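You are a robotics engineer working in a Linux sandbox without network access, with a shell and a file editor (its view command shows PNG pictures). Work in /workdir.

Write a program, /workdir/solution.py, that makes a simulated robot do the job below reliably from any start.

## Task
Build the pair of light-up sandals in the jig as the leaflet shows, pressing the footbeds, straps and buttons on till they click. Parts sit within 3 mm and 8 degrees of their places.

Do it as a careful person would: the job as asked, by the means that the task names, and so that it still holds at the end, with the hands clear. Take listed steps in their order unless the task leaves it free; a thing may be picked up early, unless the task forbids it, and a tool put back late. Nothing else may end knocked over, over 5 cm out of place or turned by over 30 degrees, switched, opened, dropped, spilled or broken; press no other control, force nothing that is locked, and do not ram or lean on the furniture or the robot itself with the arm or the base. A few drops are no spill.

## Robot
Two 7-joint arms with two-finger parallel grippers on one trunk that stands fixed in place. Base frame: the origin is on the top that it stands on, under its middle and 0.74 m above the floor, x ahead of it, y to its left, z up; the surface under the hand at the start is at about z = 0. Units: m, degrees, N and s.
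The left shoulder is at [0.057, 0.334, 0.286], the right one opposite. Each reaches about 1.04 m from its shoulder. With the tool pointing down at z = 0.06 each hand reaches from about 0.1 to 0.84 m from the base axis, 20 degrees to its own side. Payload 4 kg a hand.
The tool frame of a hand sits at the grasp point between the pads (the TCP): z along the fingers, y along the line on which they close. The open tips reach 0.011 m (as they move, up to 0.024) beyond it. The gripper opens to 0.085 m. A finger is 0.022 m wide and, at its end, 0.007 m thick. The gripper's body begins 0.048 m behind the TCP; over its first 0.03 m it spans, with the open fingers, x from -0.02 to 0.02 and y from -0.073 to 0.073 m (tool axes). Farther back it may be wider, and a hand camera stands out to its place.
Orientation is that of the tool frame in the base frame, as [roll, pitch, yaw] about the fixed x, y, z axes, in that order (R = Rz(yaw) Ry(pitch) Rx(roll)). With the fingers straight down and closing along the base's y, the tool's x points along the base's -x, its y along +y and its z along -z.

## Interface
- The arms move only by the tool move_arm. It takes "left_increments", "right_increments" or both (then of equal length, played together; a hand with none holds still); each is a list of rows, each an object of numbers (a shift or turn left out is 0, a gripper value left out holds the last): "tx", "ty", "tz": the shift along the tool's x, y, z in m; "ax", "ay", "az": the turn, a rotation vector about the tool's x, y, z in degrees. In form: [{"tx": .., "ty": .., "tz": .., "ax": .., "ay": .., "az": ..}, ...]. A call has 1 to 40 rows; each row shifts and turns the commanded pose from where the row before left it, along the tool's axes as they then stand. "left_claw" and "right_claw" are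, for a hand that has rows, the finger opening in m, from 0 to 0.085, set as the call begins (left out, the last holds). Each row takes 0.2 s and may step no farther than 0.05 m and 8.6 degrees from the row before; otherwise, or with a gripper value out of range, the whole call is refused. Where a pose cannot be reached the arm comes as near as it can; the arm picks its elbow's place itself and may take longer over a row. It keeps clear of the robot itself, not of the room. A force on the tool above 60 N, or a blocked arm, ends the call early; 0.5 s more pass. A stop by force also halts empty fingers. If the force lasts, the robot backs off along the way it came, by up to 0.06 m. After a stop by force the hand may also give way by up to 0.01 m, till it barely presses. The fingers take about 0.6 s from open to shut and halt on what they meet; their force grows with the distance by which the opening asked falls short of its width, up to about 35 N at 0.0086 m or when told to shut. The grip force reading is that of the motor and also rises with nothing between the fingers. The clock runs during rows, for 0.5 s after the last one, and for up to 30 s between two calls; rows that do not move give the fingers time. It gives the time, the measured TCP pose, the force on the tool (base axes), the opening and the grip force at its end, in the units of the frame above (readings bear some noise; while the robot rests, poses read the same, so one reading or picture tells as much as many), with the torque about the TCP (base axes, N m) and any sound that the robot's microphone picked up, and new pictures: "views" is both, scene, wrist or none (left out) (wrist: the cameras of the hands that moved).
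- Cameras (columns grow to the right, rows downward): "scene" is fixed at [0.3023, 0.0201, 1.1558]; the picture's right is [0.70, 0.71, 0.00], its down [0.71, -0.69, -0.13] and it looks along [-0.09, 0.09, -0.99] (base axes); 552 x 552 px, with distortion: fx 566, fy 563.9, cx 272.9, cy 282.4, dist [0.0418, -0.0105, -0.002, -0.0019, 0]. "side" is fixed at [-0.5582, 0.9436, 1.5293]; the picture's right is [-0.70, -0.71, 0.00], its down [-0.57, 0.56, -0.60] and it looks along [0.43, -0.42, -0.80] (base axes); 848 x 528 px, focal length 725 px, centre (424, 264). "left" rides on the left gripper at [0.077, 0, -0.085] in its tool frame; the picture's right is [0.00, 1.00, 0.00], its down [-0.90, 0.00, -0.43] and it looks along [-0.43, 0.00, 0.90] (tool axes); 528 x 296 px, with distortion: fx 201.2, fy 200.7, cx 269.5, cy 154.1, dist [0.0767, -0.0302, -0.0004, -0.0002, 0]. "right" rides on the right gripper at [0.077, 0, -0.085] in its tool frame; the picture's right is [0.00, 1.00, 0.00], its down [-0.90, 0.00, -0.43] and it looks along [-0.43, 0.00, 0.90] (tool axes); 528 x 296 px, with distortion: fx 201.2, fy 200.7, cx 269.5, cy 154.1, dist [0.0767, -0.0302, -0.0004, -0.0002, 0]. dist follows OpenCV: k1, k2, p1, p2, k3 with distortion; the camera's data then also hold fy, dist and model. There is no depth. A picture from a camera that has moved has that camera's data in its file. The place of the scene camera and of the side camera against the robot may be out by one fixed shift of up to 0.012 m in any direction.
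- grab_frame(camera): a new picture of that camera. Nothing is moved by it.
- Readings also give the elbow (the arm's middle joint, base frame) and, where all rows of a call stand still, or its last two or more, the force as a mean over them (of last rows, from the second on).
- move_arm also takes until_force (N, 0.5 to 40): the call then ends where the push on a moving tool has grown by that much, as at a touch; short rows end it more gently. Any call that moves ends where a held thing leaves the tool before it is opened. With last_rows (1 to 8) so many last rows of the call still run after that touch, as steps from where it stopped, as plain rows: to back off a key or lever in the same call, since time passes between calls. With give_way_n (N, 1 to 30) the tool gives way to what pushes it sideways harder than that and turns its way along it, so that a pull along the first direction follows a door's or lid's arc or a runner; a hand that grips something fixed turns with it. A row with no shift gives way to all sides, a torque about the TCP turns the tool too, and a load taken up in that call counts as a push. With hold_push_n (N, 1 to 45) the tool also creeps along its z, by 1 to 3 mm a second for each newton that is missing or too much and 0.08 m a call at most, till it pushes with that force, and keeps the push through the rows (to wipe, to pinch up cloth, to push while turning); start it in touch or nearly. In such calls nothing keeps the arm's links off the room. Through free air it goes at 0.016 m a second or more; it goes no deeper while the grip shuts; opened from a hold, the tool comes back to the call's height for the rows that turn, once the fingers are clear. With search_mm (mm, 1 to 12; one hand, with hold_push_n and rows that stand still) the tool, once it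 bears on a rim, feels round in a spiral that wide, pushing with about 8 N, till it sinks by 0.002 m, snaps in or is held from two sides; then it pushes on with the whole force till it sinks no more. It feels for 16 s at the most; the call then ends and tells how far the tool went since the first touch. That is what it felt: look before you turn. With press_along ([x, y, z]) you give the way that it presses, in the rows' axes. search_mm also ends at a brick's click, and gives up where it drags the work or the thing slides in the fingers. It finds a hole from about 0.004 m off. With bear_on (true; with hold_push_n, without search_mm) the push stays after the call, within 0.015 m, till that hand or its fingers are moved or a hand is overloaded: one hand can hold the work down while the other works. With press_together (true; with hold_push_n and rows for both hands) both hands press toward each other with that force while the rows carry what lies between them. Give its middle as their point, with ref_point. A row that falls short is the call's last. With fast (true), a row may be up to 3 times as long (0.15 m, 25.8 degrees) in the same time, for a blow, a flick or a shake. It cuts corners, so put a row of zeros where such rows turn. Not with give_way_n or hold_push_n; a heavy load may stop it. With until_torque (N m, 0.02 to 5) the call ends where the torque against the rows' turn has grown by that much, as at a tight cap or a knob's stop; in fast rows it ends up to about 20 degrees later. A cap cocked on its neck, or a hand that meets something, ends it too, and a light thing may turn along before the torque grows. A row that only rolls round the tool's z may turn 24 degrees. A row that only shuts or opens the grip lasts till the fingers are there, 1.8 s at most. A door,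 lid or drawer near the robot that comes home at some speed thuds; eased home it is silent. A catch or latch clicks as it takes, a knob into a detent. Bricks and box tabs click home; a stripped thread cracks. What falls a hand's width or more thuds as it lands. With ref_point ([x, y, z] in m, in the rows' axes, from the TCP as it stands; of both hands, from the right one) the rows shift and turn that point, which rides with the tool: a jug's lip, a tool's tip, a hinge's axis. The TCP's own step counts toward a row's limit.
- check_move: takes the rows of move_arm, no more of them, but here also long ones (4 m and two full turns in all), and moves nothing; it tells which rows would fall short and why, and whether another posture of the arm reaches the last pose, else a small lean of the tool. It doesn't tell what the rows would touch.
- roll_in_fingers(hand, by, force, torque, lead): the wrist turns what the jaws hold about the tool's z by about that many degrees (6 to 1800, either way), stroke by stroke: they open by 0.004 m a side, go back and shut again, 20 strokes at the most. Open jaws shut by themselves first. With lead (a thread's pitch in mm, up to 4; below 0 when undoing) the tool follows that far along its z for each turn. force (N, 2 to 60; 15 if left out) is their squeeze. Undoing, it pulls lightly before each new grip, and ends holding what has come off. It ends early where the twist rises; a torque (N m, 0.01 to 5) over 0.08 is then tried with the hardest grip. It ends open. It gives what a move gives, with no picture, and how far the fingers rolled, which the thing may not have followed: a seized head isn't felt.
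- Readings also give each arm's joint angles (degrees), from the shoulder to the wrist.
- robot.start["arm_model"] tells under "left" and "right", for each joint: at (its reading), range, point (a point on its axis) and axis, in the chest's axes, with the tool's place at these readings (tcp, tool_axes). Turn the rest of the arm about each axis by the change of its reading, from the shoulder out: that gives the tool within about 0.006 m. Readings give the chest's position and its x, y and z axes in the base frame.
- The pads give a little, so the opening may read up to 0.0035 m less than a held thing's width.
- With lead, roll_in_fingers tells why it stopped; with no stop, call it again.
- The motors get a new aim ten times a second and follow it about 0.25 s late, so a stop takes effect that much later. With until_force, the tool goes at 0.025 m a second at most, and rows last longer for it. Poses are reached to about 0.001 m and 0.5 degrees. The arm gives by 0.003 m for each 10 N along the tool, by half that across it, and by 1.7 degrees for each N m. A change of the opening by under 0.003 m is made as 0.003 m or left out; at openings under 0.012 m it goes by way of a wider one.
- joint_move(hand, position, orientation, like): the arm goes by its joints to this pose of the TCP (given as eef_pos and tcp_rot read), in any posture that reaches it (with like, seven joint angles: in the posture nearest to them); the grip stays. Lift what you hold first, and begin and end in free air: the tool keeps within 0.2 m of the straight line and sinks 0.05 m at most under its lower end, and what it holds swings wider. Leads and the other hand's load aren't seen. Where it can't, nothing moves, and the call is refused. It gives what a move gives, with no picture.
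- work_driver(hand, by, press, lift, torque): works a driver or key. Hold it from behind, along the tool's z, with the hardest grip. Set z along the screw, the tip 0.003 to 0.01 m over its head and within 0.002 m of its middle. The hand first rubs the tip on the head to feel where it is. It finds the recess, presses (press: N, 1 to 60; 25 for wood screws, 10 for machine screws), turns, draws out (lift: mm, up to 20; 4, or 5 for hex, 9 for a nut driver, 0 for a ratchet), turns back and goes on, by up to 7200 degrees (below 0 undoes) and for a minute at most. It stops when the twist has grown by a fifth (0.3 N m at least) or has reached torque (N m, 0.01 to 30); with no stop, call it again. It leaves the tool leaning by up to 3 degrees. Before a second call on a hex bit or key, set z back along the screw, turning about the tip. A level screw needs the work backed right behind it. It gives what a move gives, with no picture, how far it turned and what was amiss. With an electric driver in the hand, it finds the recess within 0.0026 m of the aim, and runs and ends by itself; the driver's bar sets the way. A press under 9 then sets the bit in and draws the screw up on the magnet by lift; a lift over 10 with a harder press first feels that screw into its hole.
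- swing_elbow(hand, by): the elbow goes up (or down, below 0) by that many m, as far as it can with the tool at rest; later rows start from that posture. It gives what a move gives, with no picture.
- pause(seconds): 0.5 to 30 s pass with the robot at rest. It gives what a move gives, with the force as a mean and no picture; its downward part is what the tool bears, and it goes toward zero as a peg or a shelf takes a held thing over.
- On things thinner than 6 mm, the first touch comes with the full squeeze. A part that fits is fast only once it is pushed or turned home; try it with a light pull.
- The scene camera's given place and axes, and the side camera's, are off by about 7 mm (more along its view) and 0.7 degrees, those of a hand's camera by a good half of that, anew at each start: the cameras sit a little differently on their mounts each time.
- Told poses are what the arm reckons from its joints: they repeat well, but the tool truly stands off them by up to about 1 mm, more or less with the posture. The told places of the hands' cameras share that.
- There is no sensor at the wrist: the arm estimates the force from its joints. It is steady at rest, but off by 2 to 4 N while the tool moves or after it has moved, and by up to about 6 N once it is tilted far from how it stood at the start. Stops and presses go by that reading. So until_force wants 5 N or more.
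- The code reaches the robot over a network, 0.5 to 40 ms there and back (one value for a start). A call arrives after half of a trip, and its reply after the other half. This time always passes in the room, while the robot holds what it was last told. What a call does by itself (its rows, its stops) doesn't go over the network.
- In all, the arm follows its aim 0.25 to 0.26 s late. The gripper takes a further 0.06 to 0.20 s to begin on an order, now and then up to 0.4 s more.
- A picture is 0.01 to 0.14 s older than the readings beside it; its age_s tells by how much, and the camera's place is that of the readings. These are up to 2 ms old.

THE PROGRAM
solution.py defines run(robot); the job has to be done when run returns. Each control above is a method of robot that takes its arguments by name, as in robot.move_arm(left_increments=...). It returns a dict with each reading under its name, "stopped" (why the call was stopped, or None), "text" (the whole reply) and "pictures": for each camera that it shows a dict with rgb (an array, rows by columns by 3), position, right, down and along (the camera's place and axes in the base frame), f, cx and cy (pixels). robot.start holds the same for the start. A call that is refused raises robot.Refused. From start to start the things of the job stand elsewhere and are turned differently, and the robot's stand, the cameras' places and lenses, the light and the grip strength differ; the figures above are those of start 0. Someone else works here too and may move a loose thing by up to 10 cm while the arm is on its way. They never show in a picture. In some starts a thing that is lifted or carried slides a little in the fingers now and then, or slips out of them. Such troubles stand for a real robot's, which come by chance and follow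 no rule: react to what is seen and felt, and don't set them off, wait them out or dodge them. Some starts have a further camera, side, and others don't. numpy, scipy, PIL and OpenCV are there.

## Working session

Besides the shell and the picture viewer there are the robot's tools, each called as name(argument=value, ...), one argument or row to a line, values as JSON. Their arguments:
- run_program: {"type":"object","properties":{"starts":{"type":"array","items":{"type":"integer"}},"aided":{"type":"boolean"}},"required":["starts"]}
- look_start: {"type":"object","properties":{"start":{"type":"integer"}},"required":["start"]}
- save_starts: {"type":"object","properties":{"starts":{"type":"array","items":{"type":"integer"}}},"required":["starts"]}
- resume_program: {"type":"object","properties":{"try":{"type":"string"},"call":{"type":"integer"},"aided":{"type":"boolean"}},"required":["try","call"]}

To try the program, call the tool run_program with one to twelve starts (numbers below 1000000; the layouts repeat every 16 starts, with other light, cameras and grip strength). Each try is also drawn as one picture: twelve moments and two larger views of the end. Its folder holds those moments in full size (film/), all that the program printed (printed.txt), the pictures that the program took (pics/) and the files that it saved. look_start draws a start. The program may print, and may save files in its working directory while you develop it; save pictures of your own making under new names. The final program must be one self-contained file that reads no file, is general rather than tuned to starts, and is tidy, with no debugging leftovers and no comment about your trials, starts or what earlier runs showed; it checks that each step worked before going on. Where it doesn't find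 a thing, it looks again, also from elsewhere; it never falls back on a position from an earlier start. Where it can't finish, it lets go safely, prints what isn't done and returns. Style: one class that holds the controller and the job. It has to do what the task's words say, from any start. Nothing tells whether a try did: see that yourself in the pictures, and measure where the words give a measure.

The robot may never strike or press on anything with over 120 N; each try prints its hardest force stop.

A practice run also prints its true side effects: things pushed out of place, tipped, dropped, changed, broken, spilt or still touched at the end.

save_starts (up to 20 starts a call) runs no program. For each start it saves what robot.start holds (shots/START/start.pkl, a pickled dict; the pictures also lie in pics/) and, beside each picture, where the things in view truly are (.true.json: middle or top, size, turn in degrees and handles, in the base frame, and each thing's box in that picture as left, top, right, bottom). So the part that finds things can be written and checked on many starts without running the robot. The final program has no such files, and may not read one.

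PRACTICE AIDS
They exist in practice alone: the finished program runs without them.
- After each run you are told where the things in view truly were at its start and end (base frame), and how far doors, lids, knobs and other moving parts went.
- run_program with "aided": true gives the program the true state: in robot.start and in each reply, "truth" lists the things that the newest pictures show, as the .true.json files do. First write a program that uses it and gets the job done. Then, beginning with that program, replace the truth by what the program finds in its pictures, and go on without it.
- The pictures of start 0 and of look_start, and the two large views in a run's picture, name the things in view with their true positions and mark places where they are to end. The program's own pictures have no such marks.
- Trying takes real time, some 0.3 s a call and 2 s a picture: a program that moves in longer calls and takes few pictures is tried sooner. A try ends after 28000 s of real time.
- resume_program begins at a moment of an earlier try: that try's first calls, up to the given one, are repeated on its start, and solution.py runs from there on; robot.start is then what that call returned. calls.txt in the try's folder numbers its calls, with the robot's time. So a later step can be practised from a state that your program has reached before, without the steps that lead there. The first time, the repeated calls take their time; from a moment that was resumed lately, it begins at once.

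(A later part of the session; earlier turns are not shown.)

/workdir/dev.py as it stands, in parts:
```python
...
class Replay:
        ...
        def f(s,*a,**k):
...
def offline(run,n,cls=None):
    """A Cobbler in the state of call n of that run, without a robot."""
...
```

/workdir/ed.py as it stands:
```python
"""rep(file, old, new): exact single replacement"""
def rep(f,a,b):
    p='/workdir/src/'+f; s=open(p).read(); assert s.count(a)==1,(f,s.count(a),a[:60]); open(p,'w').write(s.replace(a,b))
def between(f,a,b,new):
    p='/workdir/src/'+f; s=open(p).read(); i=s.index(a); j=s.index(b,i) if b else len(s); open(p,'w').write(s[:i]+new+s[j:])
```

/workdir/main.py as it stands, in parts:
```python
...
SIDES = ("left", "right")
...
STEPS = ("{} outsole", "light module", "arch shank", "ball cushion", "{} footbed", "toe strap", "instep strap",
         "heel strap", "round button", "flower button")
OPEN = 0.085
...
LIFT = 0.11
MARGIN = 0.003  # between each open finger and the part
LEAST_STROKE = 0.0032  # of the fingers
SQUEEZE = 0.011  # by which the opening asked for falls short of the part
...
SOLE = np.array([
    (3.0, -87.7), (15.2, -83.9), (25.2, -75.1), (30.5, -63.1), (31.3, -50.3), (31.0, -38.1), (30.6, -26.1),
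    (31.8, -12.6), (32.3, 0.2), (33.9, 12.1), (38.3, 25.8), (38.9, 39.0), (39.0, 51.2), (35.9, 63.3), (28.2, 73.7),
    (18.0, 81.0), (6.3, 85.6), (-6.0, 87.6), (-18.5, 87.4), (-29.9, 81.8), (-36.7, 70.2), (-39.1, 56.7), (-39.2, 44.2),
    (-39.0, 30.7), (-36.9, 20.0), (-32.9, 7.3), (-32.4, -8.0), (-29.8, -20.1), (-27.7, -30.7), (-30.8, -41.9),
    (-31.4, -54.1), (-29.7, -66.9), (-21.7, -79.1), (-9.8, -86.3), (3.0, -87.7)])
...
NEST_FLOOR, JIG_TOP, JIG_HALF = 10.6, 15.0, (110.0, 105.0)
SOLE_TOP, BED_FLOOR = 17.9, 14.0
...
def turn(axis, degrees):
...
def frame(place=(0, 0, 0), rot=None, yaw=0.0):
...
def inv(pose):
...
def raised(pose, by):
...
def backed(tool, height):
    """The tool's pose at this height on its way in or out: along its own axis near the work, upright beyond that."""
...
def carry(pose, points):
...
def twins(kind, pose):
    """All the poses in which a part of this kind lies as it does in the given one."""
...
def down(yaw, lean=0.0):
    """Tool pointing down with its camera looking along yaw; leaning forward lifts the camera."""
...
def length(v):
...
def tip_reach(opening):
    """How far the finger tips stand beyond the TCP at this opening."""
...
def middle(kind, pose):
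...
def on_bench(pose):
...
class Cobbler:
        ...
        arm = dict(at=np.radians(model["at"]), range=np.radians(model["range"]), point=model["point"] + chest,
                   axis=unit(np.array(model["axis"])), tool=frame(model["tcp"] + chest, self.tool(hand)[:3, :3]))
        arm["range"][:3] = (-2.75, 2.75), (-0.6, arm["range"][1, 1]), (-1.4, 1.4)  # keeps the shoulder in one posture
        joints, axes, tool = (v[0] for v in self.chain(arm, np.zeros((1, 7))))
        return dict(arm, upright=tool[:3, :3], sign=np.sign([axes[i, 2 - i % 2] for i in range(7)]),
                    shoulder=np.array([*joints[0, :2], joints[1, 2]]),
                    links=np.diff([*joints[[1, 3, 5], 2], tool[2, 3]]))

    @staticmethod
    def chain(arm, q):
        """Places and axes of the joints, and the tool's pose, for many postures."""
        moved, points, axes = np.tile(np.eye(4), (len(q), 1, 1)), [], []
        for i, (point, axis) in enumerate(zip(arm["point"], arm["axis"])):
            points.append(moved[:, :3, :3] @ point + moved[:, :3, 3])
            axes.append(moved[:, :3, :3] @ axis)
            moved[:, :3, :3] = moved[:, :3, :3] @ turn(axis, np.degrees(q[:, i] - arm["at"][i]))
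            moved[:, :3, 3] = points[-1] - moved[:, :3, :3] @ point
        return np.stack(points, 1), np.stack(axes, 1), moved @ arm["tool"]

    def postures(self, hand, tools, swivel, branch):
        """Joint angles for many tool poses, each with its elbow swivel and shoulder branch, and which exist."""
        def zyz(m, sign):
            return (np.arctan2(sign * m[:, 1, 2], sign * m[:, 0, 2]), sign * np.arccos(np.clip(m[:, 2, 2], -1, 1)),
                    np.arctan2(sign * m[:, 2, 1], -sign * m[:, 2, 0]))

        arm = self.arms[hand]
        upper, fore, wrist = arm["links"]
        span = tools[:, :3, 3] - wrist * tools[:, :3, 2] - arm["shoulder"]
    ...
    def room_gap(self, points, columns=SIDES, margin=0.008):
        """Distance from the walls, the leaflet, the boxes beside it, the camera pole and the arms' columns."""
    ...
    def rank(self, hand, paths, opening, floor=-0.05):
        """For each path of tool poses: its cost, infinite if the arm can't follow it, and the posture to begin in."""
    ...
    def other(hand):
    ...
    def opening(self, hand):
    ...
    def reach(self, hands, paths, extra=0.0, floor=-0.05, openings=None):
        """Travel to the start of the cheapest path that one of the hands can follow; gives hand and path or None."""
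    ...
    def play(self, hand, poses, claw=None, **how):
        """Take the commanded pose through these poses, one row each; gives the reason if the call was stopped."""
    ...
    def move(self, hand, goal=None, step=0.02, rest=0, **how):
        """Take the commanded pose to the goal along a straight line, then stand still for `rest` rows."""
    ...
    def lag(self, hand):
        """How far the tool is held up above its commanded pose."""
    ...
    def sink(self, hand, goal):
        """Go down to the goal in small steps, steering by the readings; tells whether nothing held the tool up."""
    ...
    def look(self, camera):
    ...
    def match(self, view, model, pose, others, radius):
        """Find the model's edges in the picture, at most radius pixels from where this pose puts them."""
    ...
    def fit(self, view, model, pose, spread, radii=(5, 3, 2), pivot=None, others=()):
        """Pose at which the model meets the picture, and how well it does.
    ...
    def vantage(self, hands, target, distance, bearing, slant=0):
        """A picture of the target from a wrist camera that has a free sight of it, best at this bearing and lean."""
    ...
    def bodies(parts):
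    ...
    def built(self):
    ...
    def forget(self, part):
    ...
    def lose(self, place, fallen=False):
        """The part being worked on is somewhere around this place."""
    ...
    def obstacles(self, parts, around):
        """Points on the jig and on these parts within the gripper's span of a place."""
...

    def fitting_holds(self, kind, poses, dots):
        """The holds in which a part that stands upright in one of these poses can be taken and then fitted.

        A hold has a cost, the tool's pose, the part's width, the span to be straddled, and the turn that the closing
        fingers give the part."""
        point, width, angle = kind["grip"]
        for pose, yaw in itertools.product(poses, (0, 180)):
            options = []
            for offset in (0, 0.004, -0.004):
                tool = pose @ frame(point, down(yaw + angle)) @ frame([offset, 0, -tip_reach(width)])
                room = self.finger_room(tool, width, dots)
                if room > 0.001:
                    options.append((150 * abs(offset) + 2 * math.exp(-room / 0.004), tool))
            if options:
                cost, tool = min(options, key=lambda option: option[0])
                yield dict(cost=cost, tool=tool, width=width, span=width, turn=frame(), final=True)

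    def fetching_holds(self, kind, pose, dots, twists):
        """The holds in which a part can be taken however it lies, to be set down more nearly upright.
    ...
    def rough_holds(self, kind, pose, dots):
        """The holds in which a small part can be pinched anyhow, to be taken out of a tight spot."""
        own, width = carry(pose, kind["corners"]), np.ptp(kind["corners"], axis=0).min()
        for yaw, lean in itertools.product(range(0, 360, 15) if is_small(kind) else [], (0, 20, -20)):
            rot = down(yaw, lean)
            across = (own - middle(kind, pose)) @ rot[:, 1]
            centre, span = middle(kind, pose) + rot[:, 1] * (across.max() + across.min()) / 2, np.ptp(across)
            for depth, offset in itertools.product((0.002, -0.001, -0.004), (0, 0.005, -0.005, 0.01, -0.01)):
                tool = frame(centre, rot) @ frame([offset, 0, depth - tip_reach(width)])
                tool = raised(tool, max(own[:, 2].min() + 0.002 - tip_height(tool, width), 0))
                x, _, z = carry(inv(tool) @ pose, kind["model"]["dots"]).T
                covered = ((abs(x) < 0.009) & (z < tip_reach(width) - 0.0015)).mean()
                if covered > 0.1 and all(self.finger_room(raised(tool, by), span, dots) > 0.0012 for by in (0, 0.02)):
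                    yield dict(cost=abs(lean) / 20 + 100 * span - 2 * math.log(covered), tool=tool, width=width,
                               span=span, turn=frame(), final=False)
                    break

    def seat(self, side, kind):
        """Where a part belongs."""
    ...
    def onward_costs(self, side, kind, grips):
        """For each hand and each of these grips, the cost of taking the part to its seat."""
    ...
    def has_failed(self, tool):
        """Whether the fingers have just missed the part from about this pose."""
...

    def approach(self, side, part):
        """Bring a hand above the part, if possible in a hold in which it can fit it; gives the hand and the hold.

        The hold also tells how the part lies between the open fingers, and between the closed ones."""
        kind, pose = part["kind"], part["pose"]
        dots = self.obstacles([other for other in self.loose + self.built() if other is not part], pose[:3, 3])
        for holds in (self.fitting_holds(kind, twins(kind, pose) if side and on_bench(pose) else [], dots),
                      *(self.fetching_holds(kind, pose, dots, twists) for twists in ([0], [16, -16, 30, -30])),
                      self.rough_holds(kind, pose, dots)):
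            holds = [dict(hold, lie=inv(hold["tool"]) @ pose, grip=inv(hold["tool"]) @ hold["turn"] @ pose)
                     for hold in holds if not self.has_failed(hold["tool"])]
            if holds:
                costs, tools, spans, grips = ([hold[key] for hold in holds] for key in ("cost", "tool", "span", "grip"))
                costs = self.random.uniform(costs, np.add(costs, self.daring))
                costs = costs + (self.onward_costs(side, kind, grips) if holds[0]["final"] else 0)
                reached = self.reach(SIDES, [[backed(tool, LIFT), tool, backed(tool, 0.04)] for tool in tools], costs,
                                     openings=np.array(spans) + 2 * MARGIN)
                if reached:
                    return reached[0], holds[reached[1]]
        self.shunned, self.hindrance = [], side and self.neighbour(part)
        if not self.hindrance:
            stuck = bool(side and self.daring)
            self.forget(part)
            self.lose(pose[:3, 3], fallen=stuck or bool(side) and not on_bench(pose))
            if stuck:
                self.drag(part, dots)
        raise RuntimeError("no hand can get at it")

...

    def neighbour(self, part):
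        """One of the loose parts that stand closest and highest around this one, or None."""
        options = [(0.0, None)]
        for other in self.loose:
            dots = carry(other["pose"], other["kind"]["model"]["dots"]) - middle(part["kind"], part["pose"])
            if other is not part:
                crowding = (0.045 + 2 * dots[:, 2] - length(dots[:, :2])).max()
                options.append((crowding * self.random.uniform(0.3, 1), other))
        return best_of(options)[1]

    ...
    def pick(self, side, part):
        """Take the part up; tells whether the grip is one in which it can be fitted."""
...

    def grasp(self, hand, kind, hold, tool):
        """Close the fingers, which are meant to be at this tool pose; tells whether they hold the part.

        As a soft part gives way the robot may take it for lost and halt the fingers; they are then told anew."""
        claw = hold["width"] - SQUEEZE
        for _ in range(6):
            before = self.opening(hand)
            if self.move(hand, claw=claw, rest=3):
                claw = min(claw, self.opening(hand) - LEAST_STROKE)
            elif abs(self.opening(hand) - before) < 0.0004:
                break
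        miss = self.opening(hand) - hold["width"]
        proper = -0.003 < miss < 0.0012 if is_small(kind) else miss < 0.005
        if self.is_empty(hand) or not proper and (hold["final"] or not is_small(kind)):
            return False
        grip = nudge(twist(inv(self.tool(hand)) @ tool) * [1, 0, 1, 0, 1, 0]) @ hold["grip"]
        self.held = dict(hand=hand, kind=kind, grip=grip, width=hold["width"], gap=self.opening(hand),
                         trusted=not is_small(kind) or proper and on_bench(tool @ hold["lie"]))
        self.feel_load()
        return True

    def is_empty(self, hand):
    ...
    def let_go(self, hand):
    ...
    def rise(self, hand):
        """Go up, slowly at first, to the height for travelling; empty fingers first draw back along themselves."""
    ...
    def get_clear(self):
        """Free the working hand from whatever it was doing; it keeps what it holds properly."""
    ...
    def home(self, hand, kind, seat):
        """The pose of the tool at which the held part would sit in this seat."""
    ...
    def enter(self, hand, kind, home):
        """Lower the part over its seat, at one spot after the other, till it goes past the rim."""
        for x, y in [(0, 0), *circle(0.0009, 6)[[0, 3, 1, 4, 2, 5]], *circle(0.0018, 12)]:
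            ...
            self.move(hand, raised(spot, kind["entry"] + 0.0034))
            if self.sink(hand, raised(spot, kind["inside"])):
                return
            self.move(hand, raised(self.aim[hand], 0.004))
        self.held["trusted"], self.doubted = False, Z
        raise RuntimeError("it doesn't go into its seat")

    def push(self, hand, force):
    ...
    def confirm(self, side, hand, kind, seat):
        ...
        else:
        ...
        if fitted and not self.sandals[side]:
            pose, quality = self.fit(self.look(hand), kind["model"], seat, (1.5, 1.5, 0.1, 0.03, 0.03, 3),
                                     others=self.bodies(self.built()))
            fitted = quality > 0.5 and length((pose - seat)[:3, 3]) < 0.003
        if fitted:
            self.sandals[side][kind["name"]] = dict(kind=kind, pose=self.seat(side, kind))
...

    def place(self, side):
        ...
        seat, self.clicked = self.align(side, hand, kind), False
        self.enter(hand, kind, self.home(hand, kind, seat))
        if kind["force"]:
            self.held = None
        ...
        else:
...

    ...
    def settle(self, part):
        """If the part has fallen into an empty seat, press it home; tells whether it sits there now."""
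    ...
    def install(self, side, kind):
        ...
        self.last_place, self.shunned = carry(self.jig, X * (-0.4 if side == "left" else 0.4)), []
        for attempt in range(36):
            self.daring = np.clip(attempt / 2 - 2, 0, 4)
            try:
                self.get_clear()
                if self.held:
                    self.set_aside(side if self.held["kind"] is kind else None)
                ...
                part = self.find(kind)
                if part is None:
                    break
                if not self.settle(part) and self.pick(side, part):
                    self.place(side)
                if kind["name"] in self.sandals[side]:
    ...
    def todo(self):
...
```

```bash
cd /workdir; cp src/6_pick.py old/6_pick_thread.py; cat > tmp/e.py <<'E'
from ed import *
between('6_pick.py','    @staticmethod\n    def gripper_room','    def fitting_holds','''    @staticmethod
    def finger_room(tool, width, dots):
        """Least distance of these points from the gripper as it straddles something of this width."""
        half, tip = width / 2 + MARGIN, tip_reach(width)
        x, y, z = carry(inv(tool), dots).T
        boxes = [(0, 0.011, half + 0.008, tip), (0, 0.009, half + 0.019, tip - 0.014),
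                 (0, 0.02, half + 0.032, tip - 0.036), (0, 0.04, 0.073, -0.048),
                 (0.078, 0.023, 0.025, -0.072), (-0.04, 0.028, 0.03, -0.097)]
        return math.sqrt(min(((abs(x - ahead) - deep).clip(0) ** 2 + (abs(y) - wide).clip(0) ** 2
                              + (z - end).clip(0) ** 2).min(initial=0.01) for ahead, deep, wide, end in boxes))

''')
rep('6_pick.py','(0.002, -0.001, -0.004), (0, 0.005, -0.005, 0.01, -0.01)):','(0.002, -0.001, -0.004), (0, 5, -5, 9, -9, 12, -12)):')
rep('6_pick.py','tool = frame(centre, rot) @ frame([offset, 0, depth - tip_reach(width)])','tool = frame(centre, rot) @ frame([offset / 1000, 0, depth - tip_reach(width)])')
between('6_pick.py','    def approach(self','    def neighbour','''    def is_covered(self, part):
        """Whether this is a button that lies under a fitted strap, so that it can't be lifted."""
        own, dots = carry(part["pose"], part["kind"]["model"]["dots"]), self.dots(self.built())
        above = dots[dots[:, 2] > own[:, 2].max() + 0.003]
        return "stud" in part["kind"] and cKDTree(own[:, :2]).query(above[:, :2])[0].min(initial=1) < 0.001

    def approach(self, side, part):
        """Bring a hand above the part, if possible in a hold in which it can fit it; gives the hand and the hold.

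        The hold also tells how the part lies between the open fingers, and between the closed ones."""
        kind, pose = part["kind"], part["pose"]
        dots = self.obstacles([other for other in self.loose + self.built() if other is not part], pose[:3, 3])
        choices = (self.fitting_holds(kind, twins(kind, pose) if side and on_bench(pose) else [], dots),
                   *(self.fetching_holds(kind, pose, dots, twists) for twists in ([0], [16, -16, 30, -30])),
                   self.rough_holds(kind, pose, dots))
        for holds in [] if self.is_covered(part) else choices:
            holds = [dict(hold, lie=inv(hold["tool"]) @ pose, grip=inv(hold["tool"]) @ hold["turn"] @ pose)
                     for hold in holds if not self.has_failed(hold["tool"])]
            if holds:
                costs, tools, spans, grips = ([hold[key] for hold in holds] for key in ("cost", "tool", "span", "grip"))
                costs = self.random.uniform(costs, np.add(costs, self.daring))
                costs = costs + (self.onward_costs(side, kind, grips) if holds[0]["final"] else 0)
                reached = self.reach(SIDES, [[backed(tool, LIFT), tool, backed(tool, 0.04)] for tool in tools], costs,
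                                     openings=np.array(spans) + 2 * MARGIN)
                if reached:
                    return reached[0], holds[reached[1]]
        self.shunned, self.hindrance = [], side and self.neighbour(part)
        if not self.hindrance:
            stuck, (across, _, height) = bool(side and self.daring), middle(kind, inv(self.jig) @ pose)
            self.forget(part)
            self.lose(pose[:3, 3], fallen=stuck or bool(side) and not on_bench(pose))
            if stuck and "stud" in kind and height > (NEST_FLOOR + SOLE_TOP) / 1000:
                self.tip_out("left" if across < 0 else "right")
            elif stuck:
                self.drag(part, dots)
        raise RuntimeError("no hand can get at it")

    def drag(self, part, dots):
        """Put shut finger tips on a part that can't be gripped, and draw it a little way toward open ground."""
        own, paths, costs = carry(part["pose"], part["kind"]["model"]["dots"]), [], []
        tall = cKDTree(dots[dots[:, 2] > own[:, 2].min() + 0.003, :2])
        for spot in self.random.choice(own[own[:, 2] > own[:, 2].max() - 0.003], 600):
            yaw, bearing, lean, x, y = self.random.uniform((0, 0, -25, -0.005, -0.005), (360, 360, 40, 0.005, 0.005))
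            tool, way = frame(spot, down(yaw, lean)) @ frame([x, y, -tip_reach(0)]), frame(turn(Z, bearing) @ X * 0.02)
            if all(self.finger_room(pose, 0, dots) > 0.001 for pose in (tool, backed(tool, 0.04), way @ tool)):
                room = min(tall.query(carry(way, own)[:, :2])[0].min(), self.room_gap(carry(way, own)).min(), 0.02)
                paths.append([backed(tool, LIFT), tool, way @ tool])
                costs.append(abs(lean) / 30 - room / 0.003)
        reached = paths and self.reach(SIDES, paths, np.array(costs), openings=np.zeros(len(paths)))
        if reached:
            hand, (_, tool, end), self.straddle = reached[0], paths[reached[1]], 0
            self.move(hand, claw=0, rest=3)
            if self.lower(hand, backed(tool, 0.006)) and not self.sink(hand, raised(tool, -0.01)):
                self.move(hand, end @ inv(tool) @ raised(self.aim[hand], self.lag(hand) - 0.0015), step=0.003,
                          until_force=10)
            self.rise(hand)

    def lower(self, hand, tool):
        """Go in to this pose from above it; tells whether nothing was in the way."""
        return not (self.move(hand, backed(tool, 0.045), until_force=7)
                    or self.move(hand, tool, step=0.004, until_force=7))

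    def tip_out(self, side):
        """Raise a sandal's heel by its strap till what lies loose on the footbed slides off, and put it back.

        The sandal counts as not built until it is seen in its nest again."""
        sandal = self.sandals[side]
        sole, strap, front = (sandal[name] for name in (side + " outsole", "heel strap", "toe strap"))
        (point, width, _), toe = strap["kind"]["grip"], sole["pose"] @ frame(SOLE[:, 1].max() / 1000 * Y)
        tilts = [raised(toe @ frame(rot=turn(X, -angle)) @ inv(toe), 0.007) for angle in range(0, 66, 5)]
        tools = [strap["pose"] @ frame(point, down(90 * sign, lean * sign)) @ frame(-tip_reach(width) * Z)
                 for lean in (35, 25, 15) for sign in (1, -1)]
        reached = self.reach(SIDES, [[backed(tool, LIFT), tool, tilts[7] @ tool, tilts[-1] @ tool] for tool in tools])
        if not reached:
            return
        hand, tool, self.straddle = reached[0], tools[reached[1]], width + 2 * MARGIN
        self.move(hand, claw=self.straddle, rest=2)
        if not (self.lower(hand, tool) and self.squeeze(hand, width)):
            return
        self.sandals[side], poses = {}, [tilt @ tool for tilt in tilts]
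        self.play(hand, poses + poses[-1:] * 6)
        if self.squeeze(hand, width):
            risen = np.argmin([length((pose - self.aim[hand])[:3, 3]) for pose in poses])
            self.play(hand, poses[risen::-1], until_force=10)
            self.enter(hand, sole["kind"], tool)
        self.let_go(hand)
        self.lose(toe[:3, 3], fallen=True)
        view = self.vantage(SIDES, middle(front["kind"], front["pose"]), 0.16, 0)
        if view and self.is_seen(view, front, list(sandal.values())):
            self.sandals[side] = sandal

    def is_seen(self, view, part, around):
        """Whether the picture shows the part in its place among these others."""
        pose, quality = self.fit(view, part["kind"]["model"], part["pose"], (1.5, 1.5, 0.1, 0.03, 0.03, 3),
                                 others=self.bodies(other for other in around + self.built() if other is not part))
        return quality > 0.5 and length((pose - part["pose"])[:3, 3]) < 0.003

''')
between('6_pick.py','    def grasp(self','''        miss = self.opening(hand) - hold["width"]''','''    def squeeze(self, hand, width):
        """Close the fingers on something of this width; tells whether there is anything between them.

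        As a soft part gives way the robot may take it for lost and halt the fingers; they are then told anew."""
        claw = width - SQUEEZE
        for _ in range(6):
            before = self.opening(hand)
            if self.move(hand, claw=claw, rest=3):
                claw = min(claw, self.opening(hand) - LEAST_STROKE)
            elif abs(self.opening(hand) - before) < 0.0004:
                break
        return not self.is_empty(hand)

    def grasp(self, hand, kind, hold, tool):
        """Close the fingers, which are meant to be at this tool pose; tells whether they hold the part."""
        if not self.squeeze(hand, hold["width"]):
            return False
''')
rep('6_pick.py','if self.is_empty(hand) or not proper and (hold','if not proper and (hold')
rep('7_place.py','''till it goes past the rim."""''','''till it goes past the rim; tells whether it did."""''')
rep('7_place.py','''kind["inside"])):
                return
            self.move(hand, raised(self.aim[hand], 0.004))
        self.held["trusted"], self.doubted = False, Z
        raise RuntimeError("it doesn't go into its seat")
''','''kind["inside"])):
                return True
            self.move(hand, raised(self.aim[hand], 0.004))
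        return False
''')
rep('7_place.py','''        self.enter(hand, kind, self.home(hand, kind, seat))
''','''        if not self.enter(hand, kind, self.home(hand, kind, seat)):
            self.held["trusted"], self.doubted = False, Z
            raise RuntimeError("it doesn't go into its seat")
''')
rep('7_place.py','''            pose, quality = self.fit(self.look(hand), kind["model"], seat, (1.5, 1.5, 0.1, 0.03, 0.03, 3),
                                     others=self.bodies(self.built()))
            fitted = quality > 0.5 and length((pose - seat)[:3, 3]) < 0.003
''','''            fitted = self.is_seen(self.look(hand), dict(kind=kind, pose=seat), [])
''')
rep('7_place.py','''        for attempt in range(36):
            self.daring = np.clip(attempt / 2 - 2, 0, 4)
            try:
                self.get_clear()
''','''        hideouts = [self.other(side), side] if "stud" in kind else []
        for attempt in range(36):
            self.daring = np.clip(attempt / 2 - 2, 0, 4)
            if self.todo()[0] != (side, kind["name"]):
                break
            try:
                self.get_clear()
''')
rep('7_place.py','''                if part is None:
                    break
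                if not self.settle(part) and self.pick(side, part):
''','''                if part is None and hideouts:
                    self.tip_out(hideouts.pop())
                elif part is None:
                    break
                elif not self.settle(part) and self.pick(side, part):
''')
E
./py tmp/e.py; python3 build.py; awk 'length>120' src/*.py; python3 tmp/unused.py
cat > tmp/t_tip.py <<'E'
import dev,main,numpy as np,glob,time,pickle,sys,re,os
from main import *
done=set()
for d in sorted(glob.glob('runs/0[23]*_start*'),reverse=True):
    m=re.match(r'runs/(\d+)_start(\d+)',d); lay=int(m[2])%16; st=glob.glob(d+'/state_*')
    if lay in done or len(st)<3 or int(m[1])<30: continue
    try: c=dev.offline(f'{m[1]}_{m[2]}',sorted(int(f.split('_')[-1][:-4]) for f in st)[2])
    except Exception as e: continue
    done.add(lay); out=[]
    for side in SIDES:
        k=c.kinds['heel strap']; (point,width,_)=k['grip']; toe=c.seat(side,c.kinds[side+' outsole'])@frame(0.0876*Y)
        tilts=[raised(toe@frame(rot=turn(X,-a))@inv(toe),0.007) for a in range(0,66,5)]
        tools=[c.seat(side,k)@frame(point,down(90*s,l*s))@frame(-tip_reach(width)*Z) for l in (35,25,15) for s in (1,-1)]
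        parts=[dict(kind=c.kinds[n.format(s)],pose=c.seat(s,c.kinds[n.format(s)])) for n in STEPS for s in SIDES if not (s==side and n=='heel strap')]
        rooms=[round(1e3*c.finger_room(t,width,c.dots(parts)),1) for t in tools]
        for h in SIDES:
            c.resting[c.other(h)]=(np.array([[[0,0,5.]]]),np.array([0.01]))
            out.append(c.rank(h,[[backed(t,LIFT),t,tilts[7]@t,tilts[-1]@t] for t in tools],OPEN)[0].round(1))
    print(lay,(inv(c.jig)@c.leaflet)[:2,3].round(3),*out)
print(rooms)
E
./py tmp/t_tip.py
```

```text
        """Lower the part over its seat, at one spot after the other, till it goes past the rim; tells whether it did."""
unused function run
unused function __init__
[(28, 'tip_out'), (30, 'approach'), (30, 'install'), (35, 'fetching_holds'), (35, 'match'), (36, 'outline'), (40, 'route'), (54, 'part_kinds')]
12 [-0.01  0.24] [inf inf inf inf inf inf] [inf inf inf inf inf inf] [inf inf inf inf inf inf] [inf inf inf inf inf inf]
10 [0.05 0.25] [inf inf inf inf inf inf] [inf inf inf inf inf inf] [inf inf inf inf inf inf] [inf inf inf inf inf inf]
9 [0.07 0.25] [inf inf inf inf inf inf] [inf inf inf inf inf inf] [inf inf inf inf inf inf] [inf inf inf inf inf inf]
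8 [-0.01  0.2 ] [inf inf inf inf inf inf] [inf inf inf inf inf inf] [inf inf inf inf inf inf] [inf inf inf inf inf inf]
5 [-0.05  0.21] [inf inf inf inf inf inf] [inf inf inf inf inf inf] [inf inf inf inf inf inf] [inf inf inf inf inf inf]
4 [0.07 0.22] [inf inf inf inf inf inf] [inf inf inf inf inf inf] [inf inf inf inf inf inf] [inf inf inf inf inf inf]
7 [0.03 0.2 ] [inf inf inf inf inf inf] [inf inf inf inf inf inf] [inf inf inf inf inf inf] [inf inf inf inf inf inf]
1 [-0.04  0.22] [inf inf inf inf inf inf] [inf inf inf inf inf inf] [inf inf inf inf inf inf] [inf inf inf inf inf inf]
0 [-0.01  0.25] [inf inf inf inf inf inf] [inf inf inf inf inf inf] [inf inf inf inf inf inf] [inf inf inf inf inf inf]
6 [-0.03  0.22] [inf inf inf inf inf inf] [inf inf inf inf inf inf] [inf inf inf inf inf inf] [inf inf inf inf inf inf]
3 [0.04 0.23] [inf inf inf inf inf inf] [inf inf inf inf inf inf] [inf inf inf inf inf inf] [inf inf inf inf inf inf]
15 [0.05 0.23] [inf inf inf inf inf inf] [inf inf inf inf inf inf] [inf inf inf inf inf inf] [inf inf inf inf inf inf]
14 [-0.04  0.18] [inf inf inf inf inf inf] [inf inf inf inf inf inf] [inf inf inf inf inf inf] [inf inf inf inf inf inf]
13 [0.03 0.24] [inf inf inf inf inf inf] [inf inf inf inf inf inf] [inf inf inf inf inf inf] [inf inf inf inf inf inf]
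[0.0, 0.0, 5.9, 5.9, 9.4, 9.4]
```

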